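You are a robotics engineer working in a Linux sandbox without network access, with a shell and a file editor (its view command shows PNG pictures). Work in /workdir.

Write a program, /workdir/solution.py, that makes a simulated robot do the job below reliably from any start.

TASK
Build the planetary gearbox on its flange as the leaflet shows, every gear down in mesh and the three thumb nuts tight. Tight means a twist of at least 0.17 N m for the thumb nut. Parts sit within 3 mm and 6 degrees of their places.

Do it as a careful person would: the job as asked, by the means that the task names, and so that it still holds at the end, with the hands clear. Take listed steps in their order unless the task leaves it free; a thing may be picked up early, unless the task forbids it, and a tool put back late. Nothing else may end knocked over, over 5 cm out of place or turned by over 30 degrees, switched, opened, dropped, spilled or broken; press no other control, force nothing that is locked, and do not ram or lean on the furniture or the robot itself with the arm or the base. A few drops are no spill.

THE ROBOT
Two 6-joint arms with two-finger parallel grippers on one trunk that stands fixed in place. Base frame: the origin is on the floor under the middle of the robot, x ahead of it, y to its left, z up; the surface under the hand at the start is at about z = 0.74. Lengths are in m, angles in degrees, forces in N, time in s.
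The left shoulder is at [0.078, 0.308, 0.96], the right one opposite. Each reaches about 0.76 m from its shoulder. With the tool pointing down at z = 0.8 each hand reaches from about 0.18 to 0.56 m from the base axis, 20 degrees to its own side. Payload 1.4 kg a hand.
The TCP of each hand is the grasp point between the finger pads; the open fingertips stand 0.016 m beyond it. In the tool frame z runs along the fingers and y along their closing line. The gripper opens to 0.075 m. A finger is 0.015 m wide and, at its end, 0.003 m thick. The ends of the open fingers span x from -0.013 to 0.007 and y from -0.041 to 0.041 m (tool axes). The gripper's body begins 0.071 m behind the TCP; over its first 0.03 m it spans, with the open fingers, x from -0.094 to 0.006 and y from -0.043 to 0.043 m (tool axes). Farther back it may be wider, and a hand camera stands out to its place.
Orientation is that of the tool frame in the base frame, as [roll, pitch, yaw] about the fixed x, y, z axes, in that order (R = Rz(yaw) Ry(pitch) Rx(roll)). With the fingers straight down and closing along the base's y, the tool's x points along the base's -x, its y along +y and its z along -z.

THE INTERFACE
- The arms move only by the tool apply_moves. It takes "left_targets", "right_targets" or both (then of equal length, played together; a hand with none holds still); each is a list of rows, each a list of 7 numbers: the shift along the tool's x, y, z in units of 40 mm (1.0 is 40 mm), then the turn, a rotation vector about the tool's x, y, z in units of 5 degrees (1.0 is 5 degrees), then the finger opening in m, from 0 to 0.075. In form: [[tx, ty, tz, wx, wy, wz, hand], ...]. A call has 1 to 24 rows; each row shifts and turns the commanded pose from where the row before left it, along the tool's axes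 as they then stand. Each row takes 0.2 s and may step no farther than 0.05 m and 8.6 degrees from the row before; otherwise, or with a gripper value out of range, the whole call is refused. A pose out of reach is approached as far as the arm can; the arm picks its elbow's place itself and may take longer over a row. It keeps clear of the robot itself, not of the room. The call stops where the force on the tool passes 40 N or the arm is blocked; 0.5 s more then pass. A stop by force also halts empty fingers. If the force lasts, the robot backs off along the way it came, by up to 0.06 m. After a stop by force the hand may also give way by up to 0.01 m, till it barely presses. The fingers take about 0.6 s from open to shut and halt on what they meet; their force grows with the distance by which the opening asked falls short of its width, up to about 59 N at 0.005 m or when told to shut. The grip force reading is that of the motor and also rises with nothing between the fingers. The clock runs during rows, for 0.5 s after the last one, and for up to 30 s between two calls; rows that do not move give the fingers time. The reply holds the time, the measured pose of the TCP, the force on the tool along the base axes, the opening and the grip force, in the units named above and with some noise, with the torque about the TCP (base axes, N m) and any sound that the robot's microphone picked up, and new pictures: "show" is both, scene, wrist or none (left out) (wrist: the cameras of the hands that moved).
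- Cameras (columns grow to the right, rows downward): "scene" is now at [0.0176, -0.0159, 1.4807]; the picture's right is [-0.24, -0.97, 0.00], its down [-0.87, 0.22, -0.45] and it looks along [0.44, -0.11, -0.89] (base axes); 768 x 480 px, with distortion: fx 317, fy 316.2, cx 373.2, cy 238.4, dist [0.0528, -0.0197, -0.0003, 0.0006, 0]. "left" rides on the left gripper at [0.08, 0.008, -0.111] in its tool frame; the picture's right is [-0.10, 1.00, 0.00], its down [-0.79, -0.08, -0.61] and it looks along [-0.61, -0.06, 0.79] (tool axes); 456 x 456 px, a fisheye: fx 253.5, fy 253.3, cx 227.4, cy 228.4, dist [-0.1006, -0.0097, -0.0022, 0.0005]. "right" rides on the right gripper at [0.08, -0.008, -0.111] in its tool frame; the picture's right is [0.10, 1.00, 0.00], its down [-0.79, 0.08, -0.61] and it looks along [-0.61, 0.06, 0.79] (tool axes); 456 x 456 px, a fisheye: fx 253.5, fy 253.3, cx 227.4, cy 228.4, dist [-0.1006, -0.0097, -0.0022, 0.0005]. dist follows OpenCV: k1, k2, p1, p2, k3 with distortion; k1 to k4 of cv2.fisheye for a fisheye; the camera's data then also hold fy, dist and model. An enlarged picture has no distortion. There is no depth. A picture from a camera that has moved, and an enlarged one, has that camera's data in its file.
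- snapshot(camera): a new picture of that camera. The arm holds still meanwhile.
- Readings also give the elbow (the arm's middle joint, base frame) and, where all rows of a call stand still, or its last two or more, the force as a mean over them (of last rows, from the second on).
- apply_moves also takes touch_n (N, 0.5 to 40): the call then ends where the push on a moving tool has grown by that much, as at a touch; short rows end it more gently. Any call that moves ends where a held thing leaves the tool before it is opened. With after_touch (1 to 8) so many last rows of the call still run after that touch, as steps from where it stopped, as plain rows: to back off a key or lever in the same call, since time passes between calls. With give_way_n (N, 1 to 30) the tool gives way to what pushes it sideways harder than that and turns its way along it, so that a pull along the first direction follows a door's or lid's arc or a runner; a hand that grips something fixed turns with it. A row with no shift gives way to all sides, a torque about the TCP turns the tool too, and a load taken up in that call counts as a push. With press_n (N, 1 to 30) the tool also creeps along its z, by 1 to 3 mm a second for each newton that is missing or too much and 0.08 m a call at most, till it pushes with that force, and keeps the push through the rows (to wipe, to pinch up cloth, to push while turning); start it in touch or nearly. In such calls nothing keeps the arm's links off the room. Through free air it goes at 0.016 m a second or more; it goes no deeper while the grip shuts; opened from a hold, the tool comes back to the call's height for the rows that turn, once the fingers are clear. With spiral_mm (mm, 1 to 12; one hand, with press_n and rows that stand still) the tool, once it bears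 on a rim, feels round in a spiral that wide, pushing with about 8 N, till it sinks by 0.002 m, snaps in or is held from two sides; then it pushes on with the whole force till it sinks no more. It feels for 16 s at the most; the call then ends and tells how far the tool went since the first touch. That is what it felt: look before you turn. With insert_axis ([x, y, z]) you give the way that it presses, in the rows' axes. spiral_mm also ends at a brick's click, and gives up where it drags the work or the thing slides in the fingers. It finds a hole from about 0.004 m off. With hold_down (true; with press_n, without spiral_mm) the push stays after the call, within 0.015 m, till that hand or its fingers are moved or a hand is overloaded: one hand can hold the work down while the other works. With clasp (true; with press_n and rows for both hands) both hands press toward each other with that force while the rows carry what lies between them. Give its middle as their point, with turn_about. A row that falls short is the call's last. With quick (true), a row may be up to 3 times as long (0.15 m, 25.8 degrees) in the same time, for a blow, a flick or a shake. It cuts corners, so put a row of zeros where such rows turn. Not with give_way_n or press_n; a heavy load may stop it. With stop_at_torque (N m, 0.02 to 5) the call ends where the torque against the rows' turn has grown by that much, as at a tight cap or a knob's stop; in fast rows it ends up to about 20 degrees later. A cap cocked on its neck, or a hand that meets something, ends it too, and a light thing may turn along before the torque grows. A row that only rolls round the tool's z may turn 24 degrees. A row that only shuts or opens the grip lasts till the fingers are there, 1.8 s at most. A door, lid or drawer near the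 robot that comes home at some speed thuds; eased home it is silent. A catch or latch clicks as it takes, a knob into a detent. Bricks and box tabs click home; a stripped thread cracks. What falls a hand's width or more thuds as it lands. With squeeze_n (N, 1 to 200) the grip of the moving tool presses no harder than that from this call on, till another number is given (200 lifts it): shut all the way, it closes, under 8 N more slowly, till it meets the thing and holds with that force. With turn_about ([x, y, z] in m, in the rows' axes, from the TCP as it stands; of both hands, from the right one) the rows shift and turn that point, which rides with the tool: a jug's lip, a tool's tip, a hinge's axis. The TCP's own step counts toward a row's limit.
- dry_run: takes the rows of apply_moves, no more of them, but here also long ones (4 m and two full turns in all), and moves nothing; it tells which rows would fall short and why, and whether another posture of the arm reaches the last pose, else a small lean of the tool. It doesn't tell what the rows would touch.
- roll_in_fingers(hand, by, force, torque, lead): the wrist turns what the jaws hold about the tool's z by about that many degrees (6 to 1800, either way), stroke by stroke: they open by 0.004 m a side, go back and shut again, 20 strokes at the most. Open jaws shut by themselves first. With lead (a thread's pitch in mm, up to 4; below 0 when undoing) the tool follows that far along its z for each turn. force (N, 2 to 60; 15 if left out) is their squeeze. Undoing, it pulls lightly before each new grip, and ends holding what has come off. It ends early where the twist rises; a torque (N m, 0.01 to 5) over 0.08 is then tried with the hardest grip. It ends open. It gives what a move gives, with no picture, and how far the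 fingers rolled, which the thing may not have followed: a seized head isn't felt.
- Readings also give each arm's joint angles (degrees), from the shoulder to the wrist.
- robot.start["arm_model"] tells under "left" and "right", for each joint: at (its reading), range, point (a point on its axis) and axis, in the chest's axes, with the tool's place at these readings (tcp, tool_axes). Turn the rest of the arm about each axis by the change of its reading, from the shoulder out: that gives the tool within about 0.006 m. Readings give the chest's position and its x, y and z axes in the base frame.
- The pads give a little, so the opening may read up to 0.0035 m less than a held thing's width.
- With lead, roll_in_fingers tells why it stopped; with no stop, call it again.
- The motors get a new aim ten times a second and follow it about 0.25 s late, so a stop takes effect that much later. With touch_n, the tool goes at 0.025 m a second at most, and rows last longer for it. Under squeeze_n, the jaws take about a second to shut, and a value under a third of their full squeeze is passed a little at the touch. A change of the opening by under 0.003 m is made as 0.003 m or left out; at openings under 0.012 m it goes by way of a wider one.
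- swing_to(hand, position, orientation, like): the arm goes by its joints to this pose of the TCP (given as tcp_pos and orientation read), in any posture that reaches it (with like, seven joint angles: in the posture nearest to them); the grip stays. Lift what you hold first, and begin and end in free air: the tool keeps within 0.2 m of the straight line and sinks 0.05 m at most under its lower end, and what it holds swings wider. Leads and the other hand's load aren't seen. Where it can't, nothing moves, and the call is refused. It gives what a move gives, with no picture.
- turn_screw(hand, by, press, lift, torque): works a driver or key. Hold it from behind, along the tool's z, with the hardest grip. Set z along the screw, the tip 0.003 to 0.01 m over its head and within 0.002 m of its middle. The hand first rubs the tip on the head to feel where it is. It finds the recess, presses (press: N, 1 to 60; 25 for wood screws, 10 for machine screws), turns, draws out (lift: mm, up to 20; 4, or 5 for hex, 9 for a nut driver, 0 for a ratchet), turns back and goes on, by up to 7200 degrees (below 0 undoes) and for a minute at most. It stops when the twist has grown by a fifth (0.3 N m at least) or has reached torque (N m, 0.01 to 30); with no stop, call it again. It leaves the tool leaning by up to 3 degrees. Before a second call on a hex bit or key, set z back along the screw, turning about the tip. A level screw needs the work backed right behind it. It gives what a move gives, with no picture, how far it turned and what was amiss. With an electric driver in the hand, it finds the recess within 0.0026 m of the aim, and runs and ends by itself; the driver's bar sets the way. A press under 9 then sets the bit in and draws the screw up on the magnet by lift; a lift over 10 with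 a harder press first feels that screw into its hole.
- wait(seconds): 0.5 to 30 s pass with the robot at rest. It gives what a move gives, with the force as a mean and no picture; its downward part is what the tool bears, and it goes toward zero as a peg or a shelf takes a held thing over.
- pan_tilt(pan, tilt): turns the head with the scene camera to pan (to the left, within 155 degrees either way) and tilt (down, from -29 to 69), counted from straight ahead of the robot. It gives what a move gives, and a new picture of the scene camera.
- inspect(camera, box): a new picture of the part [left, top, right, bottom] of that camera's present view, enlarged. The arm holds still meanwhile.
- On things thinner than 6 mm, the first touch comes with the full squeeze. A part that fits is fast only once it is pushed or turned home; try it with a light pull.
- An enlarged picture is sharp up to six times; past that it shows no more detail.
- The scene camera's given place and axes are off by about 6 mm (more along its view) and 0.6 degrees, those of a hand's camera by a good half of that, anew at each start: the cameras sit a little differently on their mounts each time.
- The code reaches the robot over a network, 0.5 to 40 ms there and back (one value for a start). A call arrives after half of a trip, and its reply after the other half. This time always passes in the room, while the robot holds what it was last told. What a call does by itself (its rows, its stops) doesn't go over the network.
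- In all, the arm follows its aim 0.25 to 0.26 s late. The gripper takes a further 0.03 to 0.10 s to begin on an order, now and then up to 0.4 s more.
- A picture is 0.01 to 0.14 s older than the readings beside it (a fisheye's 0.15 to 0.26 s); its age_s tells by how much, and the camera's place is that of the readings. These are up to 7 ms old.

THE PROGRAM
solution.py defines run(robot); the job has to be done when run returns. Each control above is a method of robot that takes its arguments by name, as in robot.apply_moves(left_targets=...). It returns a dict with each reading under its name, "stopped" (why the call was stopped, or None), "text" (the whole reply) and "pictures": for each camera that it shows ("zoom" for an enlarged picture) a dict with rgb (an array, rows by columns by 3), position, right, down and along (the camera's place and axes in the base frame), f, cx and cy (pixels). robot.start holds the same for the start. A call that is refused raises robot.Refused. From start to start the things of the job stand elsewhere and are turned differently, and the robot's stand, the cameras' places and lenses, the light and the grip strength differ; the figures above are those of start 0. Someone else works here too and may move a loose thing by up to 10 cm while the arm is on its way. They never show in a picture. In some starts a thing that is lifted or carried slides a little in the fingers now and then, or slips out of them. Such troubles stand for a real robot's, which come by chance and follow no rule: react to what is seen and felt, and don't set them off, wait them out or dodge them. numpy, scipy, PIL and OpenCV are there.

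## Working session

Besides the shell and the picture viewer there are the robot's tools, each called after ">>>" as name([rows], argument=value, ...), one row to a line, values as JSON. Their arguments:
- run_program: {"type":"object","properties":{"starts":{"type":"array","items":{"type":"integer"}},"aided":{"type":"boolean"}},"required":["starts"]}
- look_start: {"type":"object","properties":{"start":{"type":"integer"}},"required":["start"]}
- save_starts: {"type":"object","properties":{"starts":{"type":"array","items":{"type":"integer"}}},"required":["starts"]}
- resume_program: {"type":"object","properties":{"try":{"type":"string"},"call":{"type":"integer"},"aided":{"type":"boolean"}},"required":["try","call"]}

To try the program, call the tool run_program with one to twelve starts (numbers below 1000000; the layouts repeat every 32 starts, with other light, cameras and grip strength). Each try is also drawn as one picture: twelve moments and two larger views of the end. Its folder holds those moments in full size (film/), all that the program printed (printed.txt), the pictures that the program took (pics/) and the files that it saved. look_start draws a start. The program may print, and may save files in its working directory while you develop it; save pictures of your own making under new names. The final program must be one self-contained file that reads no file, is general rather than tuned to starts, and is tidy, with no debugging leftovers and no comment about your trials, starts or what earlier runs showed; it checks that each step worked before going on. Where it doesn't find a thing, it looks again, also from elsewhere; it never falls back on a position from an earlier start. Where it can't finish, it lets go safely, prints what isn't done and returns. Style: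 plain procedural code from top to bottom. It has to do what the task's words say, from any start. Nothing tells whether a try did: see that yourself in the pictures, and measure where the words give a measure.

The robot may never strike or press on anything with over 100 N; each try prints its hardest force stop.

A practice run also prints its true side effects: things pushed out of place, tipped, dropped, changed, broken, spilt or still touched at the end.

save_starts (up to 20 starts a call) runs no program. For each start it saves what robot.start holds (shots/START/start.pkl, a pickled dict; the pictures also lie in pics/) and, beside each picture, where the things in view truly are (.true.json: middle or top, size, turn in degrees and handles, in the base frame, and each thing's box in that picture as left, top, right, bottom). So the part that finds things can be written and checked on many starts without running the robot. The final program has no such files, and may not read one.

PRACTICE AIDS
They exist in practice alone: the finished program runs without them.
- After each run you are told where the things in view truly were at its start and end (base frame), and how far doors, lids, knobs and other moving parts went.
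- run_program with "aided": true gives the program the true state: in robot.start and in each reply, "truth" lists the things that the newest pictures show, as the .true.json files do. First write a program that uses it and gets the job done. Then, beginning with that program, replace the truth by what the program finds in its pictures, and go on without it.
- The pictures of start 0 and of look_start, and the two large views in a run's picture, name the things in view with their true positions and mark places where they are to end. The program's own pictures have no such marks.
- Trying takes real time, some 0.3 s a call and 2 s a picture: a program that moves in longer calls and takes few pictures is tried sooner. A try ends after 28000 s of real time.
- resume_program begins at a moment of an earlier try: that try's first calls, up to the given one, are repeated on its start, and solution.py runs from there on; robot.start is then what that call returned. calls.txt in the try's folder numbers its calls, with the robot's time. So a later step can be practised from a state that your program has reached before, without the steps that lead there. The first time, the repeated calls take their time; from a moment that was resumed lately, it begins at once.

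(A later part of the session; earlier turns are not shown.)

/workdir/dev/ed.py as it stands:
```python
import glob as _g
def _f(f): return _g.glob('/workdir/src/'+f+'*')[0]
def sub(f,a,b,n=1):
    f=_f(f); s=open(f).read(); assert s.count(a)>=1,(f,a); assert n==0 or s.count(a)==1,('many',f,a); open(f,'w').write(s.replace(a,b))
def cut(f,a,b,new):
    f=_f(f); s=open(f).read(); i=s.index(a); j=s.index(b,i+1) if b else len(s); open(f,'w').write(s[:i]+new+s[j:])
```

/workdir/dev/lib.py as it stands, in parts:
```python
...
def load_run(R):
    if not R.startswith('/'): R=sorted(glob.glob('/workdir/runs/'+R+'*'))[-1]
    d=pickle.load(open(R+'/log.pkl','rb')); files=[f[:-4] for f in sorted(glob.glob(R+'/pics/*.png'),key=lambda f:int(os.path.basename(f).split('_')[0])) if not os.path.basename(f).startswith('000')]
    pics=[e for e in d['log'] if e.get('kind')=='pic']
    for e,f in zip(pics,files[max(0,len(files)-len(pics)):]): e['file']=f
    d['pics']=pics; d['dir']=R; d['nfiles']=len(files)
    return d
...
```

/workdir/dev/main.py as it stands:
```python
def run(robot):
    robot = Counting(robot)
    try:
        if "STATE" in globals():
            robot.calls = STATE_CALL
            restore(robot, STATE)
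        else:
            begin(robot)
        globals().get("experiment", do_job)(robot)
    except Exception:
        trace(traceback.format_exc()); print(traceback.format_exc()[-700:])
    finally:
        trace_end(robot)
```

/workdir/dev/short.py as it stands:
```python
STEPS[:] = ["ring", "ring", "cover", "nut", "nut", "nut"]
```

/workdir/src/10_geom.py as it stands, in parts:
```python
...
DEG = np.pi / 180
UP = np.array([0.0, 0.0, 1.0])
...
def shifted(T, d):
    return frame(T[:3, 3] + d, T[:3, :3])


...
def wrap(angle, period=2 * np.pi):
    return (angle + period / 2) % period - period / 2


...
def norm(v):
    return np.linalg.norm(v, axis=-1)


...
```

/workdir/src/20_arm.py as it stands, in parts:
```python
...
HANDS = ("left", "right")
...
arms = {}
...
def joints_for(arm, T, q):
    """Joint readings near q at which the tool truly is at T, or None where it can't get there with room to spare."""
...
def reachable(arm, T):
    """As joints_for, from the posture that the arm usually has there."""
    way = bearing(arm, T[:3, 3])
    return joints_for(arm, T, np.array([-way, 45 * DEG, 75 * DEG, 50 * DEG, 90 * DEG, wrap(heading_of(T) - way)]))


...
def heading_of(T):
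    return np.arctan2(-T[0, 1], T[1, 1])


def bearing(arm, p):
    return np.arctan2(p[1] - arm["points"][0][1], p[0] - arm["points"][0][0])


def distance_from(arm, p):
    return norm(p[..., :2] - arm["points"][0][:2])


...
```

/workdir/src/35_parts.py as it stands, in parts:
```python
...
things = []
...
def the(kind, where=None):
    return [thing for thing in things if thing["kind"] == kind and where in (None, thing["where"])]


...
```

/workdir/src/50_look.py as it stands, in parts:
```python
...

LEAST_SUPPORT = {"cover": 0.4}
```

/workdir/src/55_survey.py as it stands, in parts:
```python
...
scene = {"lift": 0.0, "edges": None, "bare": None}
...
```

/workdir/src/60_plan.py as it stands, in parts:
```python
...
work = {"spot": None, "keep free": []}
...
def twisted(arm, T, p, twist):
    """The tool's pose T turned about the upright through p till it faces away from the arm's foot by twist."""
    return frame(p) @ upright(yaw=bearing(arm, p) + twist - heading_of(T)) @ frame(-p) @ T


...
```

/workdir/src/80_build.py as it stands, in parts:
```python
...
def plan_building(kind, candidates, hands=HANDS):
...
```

>>> run_program(starts=[0,3,4], aided=true)

```text
start 0: the program ran to its end; ended at 94 s after 67 calls; force stops 0; side effects: none; picture: runs/015_start0/film.png
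truly, at the start (base frame, m): gearbox flange middle [0.568, 0.018, 0.791], turned 42.0 degrees; bronze bush middle [0.371, 0.133, 0.749], turned 156.0 degrees; blue output carrier middle [0.392, 0.291, 0.763], turned 165.0 degrees; orange sun carrier middle [0.419, -0.301, 0.76], turned -49.0 degrees; ring gear middle [0.518, 0.217, 0.753], turned 28.0 degrees; planet gear middle [0.633, 0.167, 0.749], turned -30.0 degrees; planet gear middle [0.373, 0.395, 0.749], turned -77.0 degrees; planet gear middle [0.6, 0.414, 0.749], turned -66.0 degrees; ring gear middle [0.585, -0.223, 0.753], turned -112.0 degrees; planet gear middle [0.561, -0.12, 0.749], turned -46.0 degrees; planet gear middle [0.309, 0.054, 0.749], turned -70.0 degrees; planet gear middle [0.358, -0.211, 0.749], turned 151.0 degrees; red sun gear middle [0.533, -0.344, 0.764], turned 177.0 degrees; gearbox cover middle [0.401, -0.042, 0.753], turned -98.0 degrees; thumb nut middle [0.406, -0.138, 0.746], turned -30.0 degrees; thumb nut middle [0.355, -0.392, 0.746], turned -120.0 degrees
truly, at the end (base frame, m): gearbox flange middle [0.568, 0.018, 0.791], turned 42.0 degrees; bronze bush middle [0.371, 0.133, 0.749], turned 156.0 degrees; blue output carrier middle [0.392, 0.291, 0.763], turned 165.0 degrees; orange sun carrier middle [0.419, -0.301, 0.76], turned -49.0 degrees; ring gear middle [0.518, 0.217, 0.753], turned 28.0 degrees; planet gear middle [0.633, 0.167, 0.749], turned -30.0 degrees; planet gear middle [0.373, 0.395, 0.749], turned -77.0 degrees; planet gear middle [0.6, 0.414, 0.749], turned -66.0 degrees; ring gear middle [0.585, -0.223, 0.753], turned -112.0 degrees; planet gear middle [0.561, -0.12, 0.749], turned -46.0 degrees; planet gear middle [0.309, 0.054, 0.749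], turned -70.0 degrees; planet gear middle [0.358, -0.211, 0.749], turned 151.0 degrees; red sun gear middle [0.533, -0.344, 0.764], turned 177.0 degrees; gearbox cover middle [0.41, 0.032, 0.753], turned -99.0 degrees; thumb nut middle [0.406, -0.138, 0.746], turned -30.0 degrees; thumb nut middle [0.355, -0.392, 0.746], turned -120.0 degrees

  File "solution.py", line 2037, in run
    globals().get("experiment", do_job)(robot)
    ~~~~~~~~~~~~~~~~~~~~~~~~~~~~~~~~~~~^^^^^^^
  File "solution.py", line 1948, in do_job
    if prepare_work_spot():
       ~~~~~~~~~~~~~~~~~^^
  File "solution.py", line 1939, in prepare_work_spot
    shift_thing(thing)
    ~~~~~~~~~~~^^^^^^^
  File "solution.py", line 1628, in shift_thing
    look_first(arm, thing, G)
    ~~~~~~~~~~^^^^^^^^^^^^^^^
  File "solution.py", line 1607, in look_first
    find_loose(arm, thing)
    ~~~~~~~~~~^^^^^^^^^^^^
  File "solution.py", line 1473, in find_loose
    raise RuntimeError(f"the {thing['kind']} is not where it was")
RuntimeError: the cover is not where it was

start 3: the program ran to its end; ended at 395 s after 270 calls; force stops 0; side effects: gear nut is still touched; picture: runs/015_start3/film.png
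truly, at the start (base frame, m): gearbox flange middle [0.465, 0.041, 0.791], turned 86.0 degrees; bronze bush middle [0.551, 0.349, 0.749], turned -115.0 degrees; blue output carrier middle [0.399, 0.176, 0.763], turned 135.0 degrees; orange sun carrier middle [0.389, -0.371, 0.76], turned -57.0 degrees; ring gear middle [0.558, 0.239, 0.753], turned -72.0 degrees; planet gear middle [0.323, 0.32, 0.749], turned 19.0 degrees; planet gear middle [0.451, 0.491, 0.749], turned -170.0 degrees; planet gear middle [0.3, 0.37, 0.749], turned 83.0 degrees; ring gear middle [0.464, -0.143, 0.753], turned 96.0 degrees; planet gear middle [0.422, -0.24, 0.749], turned -58.0 degrees; planet gear middle [0.368, -0.11, 0.749], turned -172.0 degrees; planet gear middle [0.565, -0.227, 0.749], turned 113.0 degrees; red sun gear middle [0.289, 0.189, 0.764], turned 1.0 degrees; gearbox cover middle [0.309, 0.058, 0.753], turned -74.0 degrees; thumb nut middle [0.622, -0.045, 0.746], turned 171.0 degrees; thumb nut middle [0.299, -0.135, 0.746], turned -57.0 degrees
truly, at the end (base frame, m): gearbox flange middle [0.318, 0.046, 0.791], turned 73.0 degrees; bronze bush middle [0.551, 0.349, 0.749], turned -115.0 degrees; blue output carrier middle [0.399, 0.176, 0.763], turned 135.0 degrees; orange sun carrier middle [0.389, -0.371, 0.76], turned -57.0 degrees; ring gear middle [0.323, 0.051, 0.799], turned -47.0 degrees; planet gear middle [0.323, 0.32, 0.749], turned 19.0 degrees; planet gear middle [0.451, 0.491, 0.749], turned -170.0 degrees; planet gear middle [0.3, 0.37, 0.749], turned 83.0 degrees; ring gear middle [0.312, 0.048, 0.773], turned 73.0 degrees; planet gear middle [0.422, -0.24, 0.749], turned -58.0 degrees; planet gear middle [0.368, -0.11, 0.749], turned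 -172.0 degrees; planet gear middle [0.565, -0.227, 0.749], turned 113.0 degrees; red sun gear middle [0.289, 0.189, 0.764], turned 1.0 degrees; gearbox cover middle [0.323, 0.051, 0.825], turned -47.0 degrees; thumb nut middle [0.622, -0.045, 0.746], turned 171.0 degrees; thumb nut middle [0.299, -0.135, 0.776], turned -57.0 degrees
Traceback (most recent call last):
  File "solution.py", line 2037, in run
    globals().get("experiment", do_job)(robot)
    ~~~~~~~~~~~~~~~~~~~~~~~~~~~~~~~~~~~^^^^^^^
  File "solution.py", line 1949, in do_job
    build_next()
    ~~~~~~~~~~^^
  File "solution.py", line 1893, in build_next
    return screw_on(arm, S)
  File "solution.py", line 1991, in screw_on
    travel(arm, over_work(arm, shifted(S, 16 * UP) @ inverse(arm["hold"])))
                ~~~~~~~~~^^^^^^^^^^^^^^^^^^^^^^^^^^^^^^^^^^^^^^^^^^^^^^^^^
  File "solution.py", line 1785, in over_work
    raise RuntimeError("the work is out of reach")
RuntimeError: the work is out of reach

start 4: the program ran to its end; ended at 94 s after 66 calls; force stops 0; side effects: none; picture: runs/015_start4/film.png
truly, at the start (base frame, m): gearbox flange middle [0.474, 0.05, 0.791], turned -90.0 degrees; bronze bush middle [0.319, 0.181, 0.749], turned 111.0 degrees; blue output carrier middle [0.405, 0.417, 0.763], turned 163.0 degrees; orange sun carrier middle [0.498, -0.269, 0.76], turned 116.0 degrees; ring gear middle [0.455, 0.199, 0.753], turned 166.0 degrees; planet gear middle [0.403, 0.308, 0.749], turned -143.0 degrees; planet gear middle [0.571, 0.294, 0.749], turned -94.0 degrees; planet gear middle [0.616, 0.111, 0.749], turned -50.0 degrees; ring gear middle [0.541, -0.099, 0.753], turned 127.0 degrees; planet gear middle [0.369, -0.327, 0.749], turned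 131.0 degrees; planet gear middle [0.34, -0.086, 0.749], turned -141.0 degrees; planet gear middle [0.391, -0.167, 0.749], turned 152.0 degrees; red sun gear middle [0.353, -0.268, 0.764], turned -170.0 degrees; gearbox cover middle [0.307, 0.025, 0.753], turned -88.0 degrees; thumb nut middle [0.535, -0.366, 0.746], turned -164.0 degrees; thumb nut middle [0.649, -0.256, 0.746], turned -118.0 degrees
truly, at the end (base frame, m): gearbox flange middle [0.474, 0.05, 0.791], turned -90.0 degrees; bronze bush middle [0.319, 0.181, 0.749], turned 111.0 degrees; blue output carrier middle [0.405, 0.417, 0.763], turned 163.0 degrees; orange sun carrier middle [0.498, -0.269, 0.76], turned 116.0 degrees; ring gear middle [0.455, 0.199, 0.753], turned 166.0 degrees; planet gear middle [0.403, 0.308, 0.749], turned -143.0 degrees; planet gear middle [0.571, 0.294, 0.749], turned -94.0 degrees; planet gear middle [0.616, 0.111, 0.749], turned -50.0 degrees; ring gear middle [0.541, -0.099, 0.753], turned 127.0 degrees; planet gear middle [0.369, -0.327, 0.749], turned 131.0 degrees; planet gear middle [0.34, -0.086, 0.749], turned -141.0 degrees; planet gear middle [0.391, -0.167, 0.749], turned 152.0 degrees; red sun gear middle [0.353, -0.268, 0.764], turned -170.0 degrees; gearbox cover middle [0.348, 0.095, 0.753], turned -88.0 degrees; thumb nut middle [0.535, -0.366, 0.746], turned -164.0 degrees; thumb nut middle [0.649, -0.256, 0.746], turned -118.0 degrees

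  File "solution.py", line 2037, in run
    globals().get("experiment", do_job)(robot)
    ~~~~~~~~~~~~~~~~~~~~~~~~~~~~~~~~~~~^^^^^^^
  File "solution.py", line 1948, in do_job
    if prepare_work_spot():
       ~~~~~~~~~~~~~~~~~^^
  File "solution.py", line 1939, in prepare_work_spot
    shift_thing(thing)
    ~~~~~~~~~~~^^^^^^^
  File "solution.py", line 1628, in shift_thing
    look_first(arm, thing, G)
    ~~~~~~~~~~^^^^^^^^^^^^^^^
  File "solution.py", line 1607, in look_first
    find_loose(arm, thing)
    ~~~~~~~~~~^^^^^^^^^^^^
  File "solution.py", line 1473, in find_loose
    raise RuntimeError(f"the {thing['kind']} is not where it was")
RuntimeError: the cover is not where it was
```

```bash
cd /workdir; ls -ld --time-style=full-iso runs/015*; for r in runs/015*; do echo $r; grep -E 'BUILD|SHIFT|FIT|SEATED|dipped|stuck [2-9]|STOP|SPOT|DRAW|NUT|ROLL|stroke|Error| at ' $r/log.txt | cut -c1-600; done
```

```text
drwxr-xr-x 4 agent agent 4096 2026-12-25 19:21:50.053026039 +0000 runs/015_start0
drwxr-xr-x 4 agent agent 4096 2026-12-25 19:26:32.277036354 +0000 runs/015_start3
drwxr-xr-x 4 agent agent 4096 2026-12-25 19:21:53.557026167 +0000 runs/015_start4
runs/015_start0
  89.8 p22  SPOT [370. -60. 740.]
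    raise RuntimeError(f"the {thing['kind']} is not where it was")
RuntimeError: the cover is not where it was
runs/015_start3
  91.5 p22  SPOT [320.  50. 740.]
 105.2 p23  SHIFT cover left [300.64  54.76] to [428. 352.] lean 0.00
 133.4 p27  DRAW left [464.4   39.41] to [320.  50.] lean 10.00
 196.2 p34  BUILD 0 ring right [ 469.3  -143.32] lean 0.00 twist -5.67
 222.4 p42     dipped -1.55 [ 0.3  -0.52 81.59 -0.24 -0.07  0.06]
 241.3 p42  FIT ring left 1.49 of 83.00
 249.3 p43  SEATED ring sup 0.89 [-0.21 -0.18  0.64 -0.06  0.04 -0.16]
 263.2 p44  BUILD 1 ring left [552.5  236.57] lean 8.00 twist 3.29
 296.9 p52     dipped -2.66 [-0.27  0.91 54.27  0.36  0.49  0.12]
 303.0 p52     lower left 41.45 stuck 2 [-0.63  0.9   0.02  0.17  0.09] F [ 0.45 -0.43  7.95]
 317.2 p52  FIT ring left 0.53 of 57.00
 324.3 p53  SEATED ring sup 0.81 [-0.15  0.03  0.16 -0.03  0.16 -0.04]
 330.6 p54  BUILD 2 cover left [425.16 352.96] lean 0.00 twist 12.29
 355.4 p60     dipped -4.58 [-0.62  0.51 26.41  0.38  0.59 -0.03]
 365.0 p60  FIT cover left 0.87 of 31.00
 371.7 p61  SEATED cover sup 0.90 [-0.14  0.08  0.3   0.04  0.14 -0.02]
 383.6 p62  BUILD 3 nut right [ 297.66 -135.72] lean 0.00 twist -10.80
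    raise RuntimeError("the work is out of reach")
RuntimeError: the work is out of reach
runs/015_start4
  90.4 p22  SPOT [310.  40. 740.]
    raise RuntimeError(f"the {thing['kind']} is not where it was")
RuntimeError: the cover is not where it was
```

```bash
cd /workdir && ls runs/015_start3/*.pkl; cat dev/mkstate.py dev/t_plan.py; python3 - <<'E'
exec(open('/workdir/dev/lib.py').read())
d=load_run('015_start3')
for h in HANDS: print(np.array(d['start']['arm_model'][h]['range']))
E
tail -22 runs/015_start3/log.txt | cut -c1-200
```

```text
runs/015_start3/log.pkl
runs/015_start3/state_0062.pkl
runs/015_start3/state_0089.pkl
runs/015_start3/state_0128.pkl
runs/015_start3/state_0173.pkl
runs/015_start3/state_0221.pkl
runs/015_start3/state_0255.pkl
import sys,glob,zlib,base64
f=glob.glob('/workdir/runs/%s*/state_%04d.pkl'%(sys.argv[1],int(sys.argv[2])))[0]
open('/tmp/state.py','w').write('STATE_CALL=%d\nSTATE="%s"\n'%(int(sys.argv[2]),base64.b64encode(zlib.compress(open(f,'rb').read())).decode())); print(f)
exec(open('/workdir/dev/lib.py').read())
import time
for R in sys.argv[1:]:
  for D in sorted(glob.glob('/workdir/runs/'+R+'*')):
    d=load_run(D); things.clear(); TXT.clear(); scene.update(lift=0.,edges=None); work['spot']=None
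    for h in HANDS: set_up_arm(FakeRobot(d['start']),h)
    views=[make_view(load_pic(e['file'])) for e in d['pics'][:7]]
    find_table(views[0]); read_survey(views); TXT.clear(); out=[]
    def look_first(*a): pass
    def take(arm,thing,G): arm['held']=thing; thing['where']='hand'; out.append('%s%s%.0f'%(arm['hand'][0].upper(),thing['kind'],tilt_of(G@frame(R=POINTING_DOWN))/DEG))
    def put_down(arm,S): t=arm['held']; t.update(T=S,where='table'); arm['held']=None; out.append('->(%.0f,%.0f%s)'%(*S[:2,3],'t' if tilt_of(S)>.2 else ''))
    def fit_in(arm,S):
        t=arm['held']; arm['held']=None
        if t['kind']=='planet': t['carrier']=top_carrier(); t['third']=min(THIRDS,key=lambda third: norm((apply(top_carrier()["T"], polar(PIN_RADIUS, third)) - S[:3, 3])[:2]))
        t.update(T=S,where='stack'); things[:]=[o for o in things if o is not t]+[t]; out.append('!')
    screw_on=fit_in
    def check_seated(*a): pass
    def draw_flange(): f=the('flange')[0]; out.append('DRAW %s->%s'%(f['T'][:2,3].round(),work['spot'][:2])); move_thing(f,frame(work['spot'],f['T'][:3,:3]))
    t0=time.time()
    try:
        while len(stack())<len(STEPS) and len(out)<110:
            if prepare_work_spot(): build_next()
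    except RuntimeError as e: out.append('FAIL '+str(e))
    print(D[14:],'%.0fs'%(time.time()-t0),len(stack()),' '.join(out).replace(' !','!').replace(' ->','->'))
[[-148.  173.]
 [ -88.  118.]
 [   0.    0.]
 [   2.  175.]
 [ -88.   88.]
 [   2.  178.]
 [-118.  118.]]
[[-148.  173.]
 [ -88.  118.]
 [   0.    0.]
 [   2.  175.]
 [ -88.   88.]
 [   2.  178.]
 [-118.  118.]]
 386.4 p63  locate right nut sup 0.54 miss [ 0.09  0.55  0.06  0.01 -0.01 -0.  ] surprise 0.39 radius 8.00
 386.4 p64  locate right nut sup 0.85 miss [ 0.15  0.42 -0.   -0.    0.    0.  ] surprise 0.23 radius 35.00
 386.4 p64     left [ 0.04  0.18  0.05  0.02 -0.01  0.01] T [ 297.68 -135.61] -0.00
 389.9 p64     settled 0 [ 0.83  0.76 -0.12  0.25 -0.24  0.08]
 391.4 p64  grip nut width 22.90 squeeze 59.60 [-0.99 -0.39  0.14 -0.26  0.23 -0.11]
 394.5 p65  hold nut sup 0.55 change [-0.    0.08  0.66 -0.18 -0.08 -0.  ] tilt 0.33
 394.5 p65  Traceback (most recent call last):
  File "solution.py", line 2037, in run
    globals().get("experiment", do_job)(robot)
    ~~~~~~~~~~~~~~~~~~~~~~~~~~~~~~~~~~~^^^^^^^
  File "solution.py", line 1949, in do_job
    build_next()
    ~~~~~~~~~~^^
  File "solution.py", line 1893, in build_next
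    return screw_on(arm, S)
  File "solution.py", line 1991, in screw_on
    travel(arm, over_work(arm, shifted(S, 16 * UP) @ inverse(arm["hold"])))
                ~~~~~~~~~^^^^^^^^^^^^^^^^^^^^^^^^^^^^^^^^^^^^^^^^^^^^^^^^^
  File "solution.py", line 1785, in over_work
    raise RuntimeError("the work is out of reach")
RuntimeError: the work is out of reach
```

```bash
cd /workdir && cat > /tmp/b.py <<'E'
exec(open('/workdir/dev/lib.py').read())
exec(open('/workdir/dev/nut1.py').read())
exec(open('/workdir/dev/short.py').read())
st=pickle.load(open('runs/015_start3/state_0255.pkl','rb'))
arms.update(st['arms']); things[:]=st['things']; scene.update(st['scene']); work.update(st['work'])
nut=min(the('nut','table'),key=lambda t:norm(t['T'][:2,3]-[298,-135]))
thing,arm,G,S=plan_building('nut',[nut],['right'])
print(S, distance_from(arm,S[:3,3]))
for tw in range(-120,121,20):
    T=twisted(arm,S@G,S[:3,3],tw*DEG); q=reachable(arm,shifted(T,32*UP))
    print(tw, None if q is None else q/DEG)
E
python3 /tmp/b.py
```

```text
[[  1.    -0.04   0.   327.17]
 [  0.04   1.     0.    -1.36]
 [  0.     0.     1.   827.  ]
 [  0.     0.     0.     1.  ]] 400.7836764186062
-120 [ 41.57  28.47  92.01  61.16  89.36 114.03]
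-100 [41.06 31.61 87.11 62.92 89.36 93.52]
-80 [41.32 34.92 81.77 64.92 89.36 73.78]
-60 [42.22 38.05 76.58 66.96 89.37 54.68]
-40 [43.63 40.64 72.19 68.74 89.38 36.09]
-20 [45.37 42.34 69.25 69.96 89.4  17.83]
0 [47.28 42.91 68.27 70.37 89.42 -0.26]
20 [ 49.18  42.24  69.44  69.88  89.45 -18.36]
40 [ 50.9   40.44  72.54  68.6   89.46 -36.64]
60 None
80 None
100 None
120 None
```

```bash
cd /workdir && python3 - <<'E'
exec(open('dev/ed.py').read())
sub('20_arm','''    way = bearing(arm, T[:3, 3])
    return joints_for(arm, T, np.array([-way, 45 * DEG, 75 * DEG, 50 * DEG, 90 * DEG, wrap(heading_of(T) - way)]))''',
'''    way, side = bearing(arm, T[:3, 3]), arm["side"]
    return joints_for(arm, T, np.array([-side * way, 45 * DEG, 75 * DEG, 50 * DEG, 90 * DEG, side * wrap(heading_of(T) - way)]))''')
E
python3 /tmp/b.py | tail -13; sed -i "s/\['right'\]/['left']/; s/\[298,-135\]/[500,400]/" /tmp/b.py; python3 /tmp/b.py 2>&1| tail -13; cat dev/fits.py; python3 dev/fits.py 015_start3 3 450 62 63 64 65
```

```text
-120 [ 41.57  28.47  92.01  61.17  89.36 114.03]
-100 [41.06 31.61 87.11 62.91 89.36 93.52]
-80 [41.32 34.92 81.77 64.92 89.36 73.78]
-60 [42.22 38.05 76.58 66.96 89.37 54.68]
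-40 [43.63 40.64 72.19 68.74 89.38 36.09]
-20 [45.37 42.34 69.25 69.96 89.4  17.83]
0 [47.28 42.91 68.27 70.37 89.42 -0.26]
20 [ 49.18  42.23  69.44  69.88  89.45 -18.36]
40 [ 50.9   40.44  72.54  68.6   89.46 -36.64]
60 [ 52.26  37.78  77.02  66.78  89.48 -55.27]
80 [ 53.12  34.62  82.25  64.74  89.49 -74.42]
100 [ 53.31  31.31  87.58  62.74  89.49 -94.23]
120 [  52.73   28.21   92.41   61.03   89.49 -114.8 ]
Traceback (most recent call last):
  File "/tmp/b.py", line 7, in <module>
    thing,arm,G,S=plan_building('nut',[nut],['left'])
    ^^^^^^^^^^^^^
TypeError: cannot unpack non-iterable NoneType object
# usage: fits.py RUN ncols size n1 n2 ... (picture numbers; a-b ranges) -> /tmp/p.png with fit overlays
import sys; sys.path.insert(0,'/workdir/dev')
exec(open('/workdir/dev/lib.py').read())
d=load_run(sys.argv[1]); ncols=int(sys.argv[2]); size=int(sys.argv[3]); ns=[]; plain='-p' in sys.argv
for a in sys.argv[4:]:
    if a=='-p': continue
    ns+= list(range(int(a.split('-')[0]),int(a.split('-')[1])+1)) if '-' in a else [int(a)]
pics={e['n']:e for e in d['pics']}; ims=[]
for n in ns:
    e=pics[n]; im=cv2.imread(e['file']+'.png'); k=size/im.shape[1]
    im=cv2.resize(im,None,fx=k,fy=k,interpolation=cv2.INTER_AREA if k<1 else cv2.INTER_CUBIC); t=str(n)
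    for j,f in enumerate([f for f in d['log'] if f.get('kind')=='fit' and f['n']==n]):
        t+=' %.2f'%f['support']
        if not plain:
            for u in f['pixels']: cv2.circle(im,(int(((u[0]+.5)*k-.5)*8),int(((u[1]+.5)*k-.5)*8)),5,[(0,255,0),(255,0,255),(255,255,0),(0,0,255)][j%4],-1,cv2.LINE_AA,3)
    cv2.putText(im,t[:30],(4,14),0,.5,(0,0,0),3); cv2.putText(im,t[:30],(4,14),0,.5,(255,255,255),1); ims.append(im)
grid(ims,ncols,'/tmp/p.png')
```

View /tmp/p.png

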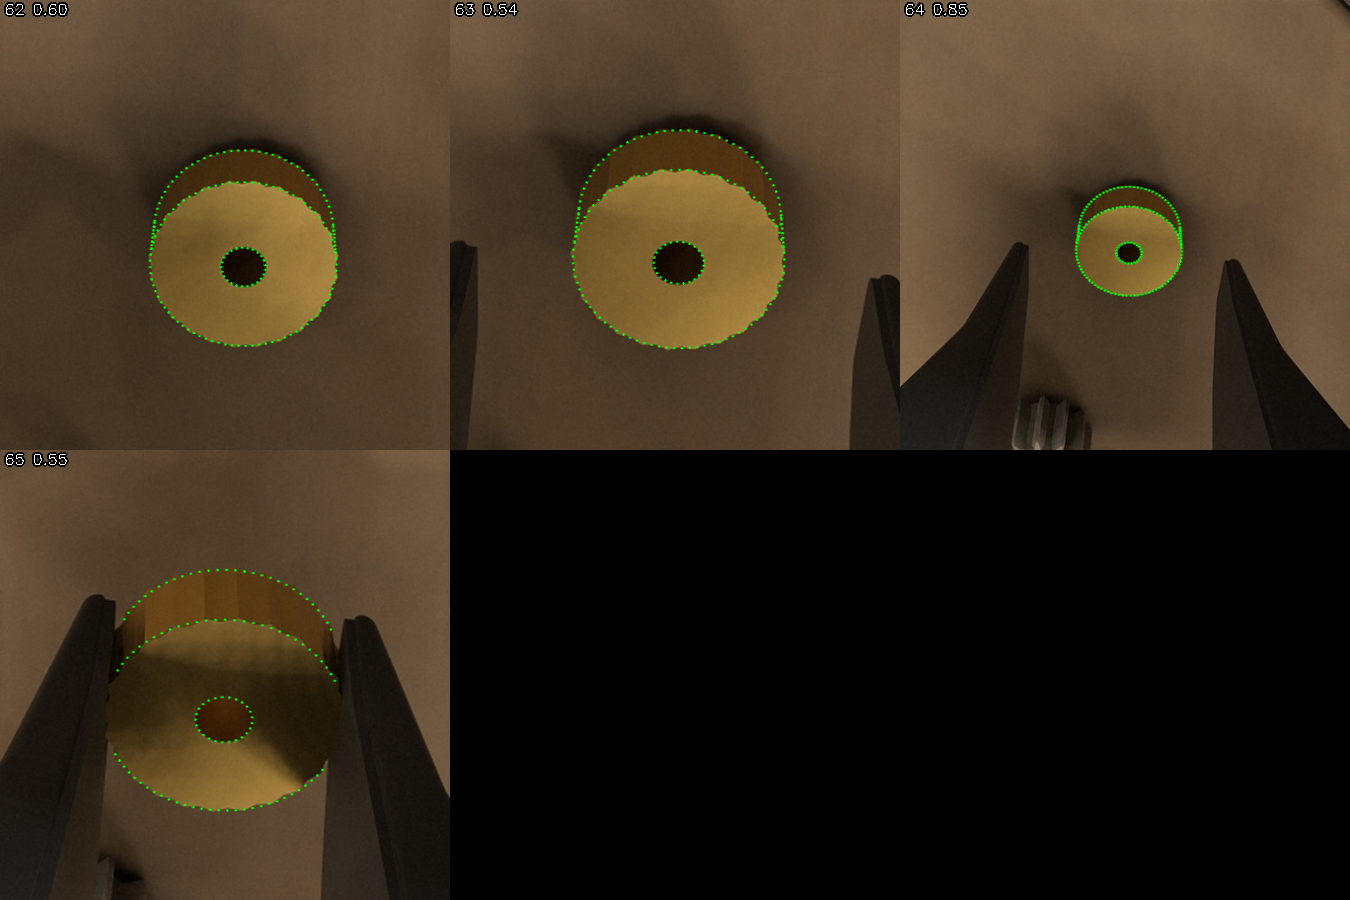

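```bash
cd /workdir && python3 - <<'E'
exec(open('dev/ed.py').read())
sub('50_look','LEAST_SUPPORT = {"cover": 0.4}','LEAST_SUPPORT = {"cover": 0.4, "nut": 0.42}')
E
python3 dev/mkstate.py 015_start3 255; ./build.sh /tmp/state.py dev/short.py dev/nut1.py dev/main.py
```

```text
/workdir/runs/015_start3/state_0255.pkl
2043 solution.py
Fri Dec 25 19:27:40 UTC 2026
```

>>> resume_program(try="015_start3", call=255, aided=true)

```text
start 3: the program ran to its end; ended at 540 s after 67 calls; force stops 0; side effects: none; picture: runs/016_start3/film.png
truly, at the start (base frame, m): gearbox flange middle [0.465, 0.041, 0.791], turned 86.0 degrees; bronze bush middle [0.551, 0.349, 0.749], turned -115.0 degrees; blue output carrier middle [0.399, 0.176, 0.763], turned 135.0 degrees; orange sun carrier middle [0.389, -0.371, 0.76], turned -57.0 degrees; ring gear middle [0.558, 0.239, 0.753], turned -72.0 degrees; planet gear middle [0.323, 0.32, 0.749], turned 19.0 degrees; planet gear middle [0.451, 0.491, 0.749], turned -170.0 degrees; planet gear middle [0.3, 0.37, 0.749], turned 83.0 degrees; ring gear middle [0.464, -0.143, 0.753], turned 96.0 degrees; planet gear middle [0.422, -0.24, 0.749], turned -58.0 degrees; planet gear middle [0.368, -0.11, 0.749], turned -172.0 degrees; planet gear middle [0.565, -0.227, 0.749], turned 113.0 degrees; red sun gear middle [0.289, 0.189, 0.764], turned 1.0 degrees; gearbox cover middle [0.309, 0.058, 0.753], turned -74.0 degrees; thumb nut middle [0.622, -0.045, 0.746], turned 171.0 degrees; thumb nut middle [0.299, -0.135, 0.746], turned -57.0 degrees
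truly, at the end (base frame, m): gearbox flange middle [0.322, 0.041, 0.791], turned 67.0 degrees; bronze bush middle [0.551, 0.349, 0.749], turned -115.0 degrees; blue output carrier middle [0.399, 0.176, 0.763], turned 135.0 degrees; orange sun carrier middle [0.389, -0.371, 0.76], turned -57.0 degrees; ring gear middle [0.327, 0.045, 0.799], turned -53.0 degrees; planet gear middle [0.323, 0.32, 0.749], turned 19.0 degrees; planet gear middle [0.451, 0.491, 0.749], turned -170.0 degrees; planet gear middle [0.3, 0.37, 0.749], turned 83.0 degrees; ring gear middle [0.316, 0.044, 0.773], turned 67.0 degrees; planet gear middle [0.422, -0.24, 0.749], turned -58.0 degrees; planet gear middle [0.368, -0.11, 0.749], turned -172.0 degrees; planet gear middle [0.565, -0.227, 0.749], turned 113.0 degrees; red sun gear middle [0.289, 0.189, 0.764], turned 1.0 degrees; gearbox cover middle [0.327, 0.045, 0.825], turned -53.0 degrees; thumb nut middle [0.622, -0.045, 0.746], turned 171.0 degrees; thumb nut middle [0.328, -0.007, 0.837], turned 166.0 degrees
Traceback (most recent call last):
  File "solution.py", line 2039, in run
    globals().get("experiment", do_job)(robot)
    ~~~~~~~~~~~~~~~~~~~~~~~~~~~~~~~~~~~^^^^^^^
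  File "solution.py", line 1949, in do_job
    build_next()
    ~~~~~~~~~~^^
  File "solution.py", line 1893, in build_next
    return screw_on(arm, S)
  File "solution.py", line 2030, in screw_on
    raise RuntimeError("end of experiment")
RuntimeError: end of experiment
```

```bash
cd /workdir; r=$(ls -d runs/016*); cut -c1-900 $r/log.txt | tail -n +8
```

```text
 385.9 p2   locate right nut sup 0.54 miss [-0.24  0.56  0.2   0.02 -0.03  0.  ] surprise 0.55 radius 8.00
 385.9 p2      left [-0.09  0.29  0.04  0.02 -0.    0.03] T [ 297.52 -135.57] -0.00
 389.1 p2      settled 0 [ 1.11  0.92  0.08  0.09 -0.01  0.27]
 390.7 p2   grip nut width 22.70 squeeze 60.10 [-1.23 -0.59 -0.07 -0.1  -0.01 -0.24]
 393.7 p3   hold nut sup 0.55 change [ 0.01  0.14  0.36 -0.01  0.03  0.  ] tilt 0.20
 393.7 p3      travel right 135 0 spare 2.01 rows 22 [328.45  -2.82 878.58]
 401.1 p4   hold nut sup 0.59 change [0.16 0.07 0.09 0.27 0.19 0.  ] tilt 0.55
 401.1 p5   locate right flange sup 0.73 miss [ 0.06 -0.67  1.23  0.32 -0.01  1.14] surprise 5.62 radius 12.62
 401.1 p5      left [ 0.16  0.61  0.5   0.21  0.02 -0.  ] T [316.62  45.34] 43.45
 404.5 p6   hold nut sup 0.56 change [-0.13  0.02 -0.24  0.11 -0.39 -0.01] tilt 1.38
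 404.5 p7   locate right flange sup 0.70 miss [ 0.86  0.06  0.86  0.26  0.02 -0.16] surprise 4.25 radius 4.00
 404.5 p7      left [ 0.4   0.27  0.37  0.18  0.02 -0.07] T [316.93  45.06] 43.36
 407.6 p8   hold nut sup 0.58 change [-0.01 -0.03  0.14  0.14  0.09  0.  ] tilt 1.20
 407.6 p9   locate right flange sup 0.71 miss [-0.6   0.36  0.53  0.12  0.04  0.04] surprise 1.94 radius 4.00
 407.6 p9      left [-0.45  0.34  0.23  0.09  0.04  0.04] T [316.82  45.06] 43.36
 409.9 p9      settled 1 [ 0.05  0.04 -0.01  0.17  0.69  0.17]
 409.9 p9   CHECKPOINT 283 built 3
 411.7 p9      dipped -0.74 [-0.23 -0.46 15.24 -0.32 -0.6  -0.13]
 413.4 p9      lower left 12.63 stuck 0 [ 0.52  0.28 -0.03 -0.59  0.21] F [-0.36  0.49  2.75]
 415.1 p9      lower left 10.56 stuck 0 [ 0.18  0.29 -0.05 -0.5   0.19] F [0.09 0.26 2.73]
 416.9 p9      lower left 7.94 stuck 0 [ 0.3   0.01 -0.16 -0.37  0.16] F [-0.33 -0.25  2.05]
 418.6 p9      lower left 5.22 stuck 0 [-0.28 -0.06  0.02 -0.23  0.21] F [-1.99 -2.57  3.37]
 420.3 p9      lower left 5.36 stuck 1 [-0.58  0.39  0.02 -0.33  0.21] F [1.12 1.12 5.96]
 422.1 p9      lower left 5.22 stuck 2 [ 0.24 -0.34  0.01 -0.32  0.06] F [1.08 1.92 6.81]
 422.1 p9   NUT left 5.22
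 428.6 p10     stroke -160.00 [-0.47 -2.49  0.92 -0.45  0.22 -0.33] lead [-0.31 -1.21  0.52 -1.27 -0.82  0.56] M [-0.22  0.23  0.11] F [6.82 5.7  1.12] w 22.70
 429.6 p11  NUT left 3.45
 431.1 p12  locate right flange sup 0.59 miss [ 1.72 -1.37 -0.52 -0.11  0.12 -0.16] surprise 6.57 radius 4.00
 431.1 p12     left [ 1.05 -0.95 -0.24 -0.08  0.09 -0.19] T [317.15  44.73] 43.38
 431.1 p13  NUT height 83.64 sup 0.23 [-0.01  0.07 -6.81 -0.49 -0.08  0.  ] truth [[0.622, -0.045, 0.746], [0.329, -0.004, 0.838]]
 438.3 p13     stroke 160.00 [-0.35 -0.49 -2.21  0.1  -0.15 -0.11] lead [ 0.2  -1.24 -0.18  0.11  0.63 -0.9 ] M [-0.04  0.09 -0.05] F [5.56 6.42 0.05] w 33.70
 446.1 p13     stroke -160.00 [-0.58 -4.81 -2.7  -0.77  0.75  0.35] lead [-0.05 -1.77  0.5  -1.21 -0.72  1.5 ] M [ 0.18 -0.07  0.12] F [ 5.14  3.19 -0.03] w 22.20
 447.6 p14  locate right flange sup 0.60 miss [ 2.1  -3.87 -0.52 -0.16  0.23  0.08] surprise 31.30 radius 4.00
 447.6 p14     left [-0.56 -0.42 -0.32 -0.12  0.18 -0.  ] T [319.98  41.4 ] 43.80
 447.6 p15  NUT height 72.25 sup 0.24 [  0.06   0.16 -11.39  -0.41  -0.07   0.01] truth [[0.622, -0.045, 0.746], [0.327, -0.006, 0.838]]
 454.8 p15     stroke 160.00 [ 0.14 -2.32 -2.15 -0.16 -0.04 -0.04] lead [ 0.37 -1.2  -0.3  -0.01  0.56 -0.7 ] M [ 0.    0.11 -0.06] F [ 5.39  6.34 -0.71] w 34.30
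 462.6 p15     stroke -160.00 [-2.27 -5.18 -1.98 -0.55  0.91  0.25] lead [-0.06 -1.35 -0.09 -0.96 -0.44  1.39] M [ 0.15 -0.06  0.08] F [5.68 3.93 0.23] w 22.40
 464.1 p16  locate right flange sup 0.60 miss [-1.07 -1.19 -0.43 -0.11  0.24  0.07] surprise 3.97 radius 4.00
 464.1 p16     left [-0.72 -0.71 -0.34 -0.09  0.2   0.01] T [319.87  41.05] 43.83
 464.1 p17  NUT height 74.05 sup 0.19 [ 0.02 -0.01  1.8  -0.    0.16 -0.  ] truth [[0.622, -0.045, 0.746], [0.326, -0.007, 0.837]]
 468.5 p17     stroke 80.00 [ 0.08 -1.03  0.88  0.02  0.02 -0.13] lead [ 0.38  1.41 -1.31  0.89  0.06 -0.79] M [ 0.08  0.   -0.05] F [-5.01 -5.97 -0.39] w 34.30
 471.6 p17  ROLL t: 538.0 | left_tcp_pos: [0.1638, 0.5134, 0.9682] | left_orientation: [179.6, -1.5, -113.4] | left_wrist_force: [-0.6, 0.2, -0.7] | left_mean force: [-0.25, -0.46, -0.08] | left_moment: [-0.01, -0.03, -0.02] | left_width: 0.0328 | left_finger_force: 0.1 | left_joint angles: [-64.2, 3.4, 0.0, 104.1, 74.0, 90.4, 2.3] | left_elbow: [0.076, 0.3318, 1.224] | right_tcp_pos: [0.3287, -0.0131, 0.8251] | right_orientation: [-177.6, -0.2, 103.0] | right_wrist_force: [-0.2, -0.6, 1.7] | right_mean force: [0.18, 0.47, 2.18] | right_moment: [-0.05, -0.01, 0.06] | right_width: 0.0748 | right_finger_force: 0.0 | right_joint angles: [40.6, 31.3, 0.0, 100.9, 49.8, 88.7, 117.5] | right_elbow: [0.179, -0.198, 1.1848] | chest position: [0.0, -0.0001, 0.96] | chest axes: [[1.0, 0.0, 0.0], [0.0, 1.0, 0.0], [0.0, 0.0, 1.0]] | head pan, tilt: [0.1, 58.0] | fingers rolled: 120.0 | strokes: 5 {'s
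 538.8 p17     at [  -1.23   -6.07  -25.23   -1.18    0.36 -124.32]
 538.8 p18  locate right flange sup 0.59 miss [-0.46  0.1  -0.04  0.    0.01  0.75] surprise 12.08 radius 4.00
 538.8 p18     left [-0.26 -0.14 -0.22 -0.06 -0.    0.06] T [319.76  41.06] 43.88
 538.8 p19  NUT height 77.29 sup 0.24 [-0.01 -0.01  3.24  0.08  0.03 -0.  ] truth [[0.622, -0.045, 0.746], [0.328, -0.007, 0.837]]
 540.0 p19  Traceback (most recent call last):
  File "solution.py", line 2039, in run
    globals().get("experiment", do_job)(robot)
    ~~~~~~~~~~~~~~~~~~~~~~~~~~~~~~~~~~~^^^^^^^
  File "solution.py", line 1949, in do_job
    build_next()
    ~~~~~~~~~~^^
  File "solution.py", line 1893, in build_next
    return screw_on(arm, S)
  File "solution.py", line 2030, in screw_on
    raise RuntimeError("end of experiment")
RuntimeError: end of experiment
```

```bash
cd /workdir && grep ROLL runs/016_start3/log.txt | cut -c880-1500; python3 dev/fits.py 016_start3 4 420 9 10 11 12 13 15 17 19
```

```text
20.0 | strokes: 5 {'stopped': None, 't': 538.0, 'head pan, tilt': [0.1, 58.0], 'fingers rolled': 120.0, 'strokes': 5, 'pictures': {}}
```

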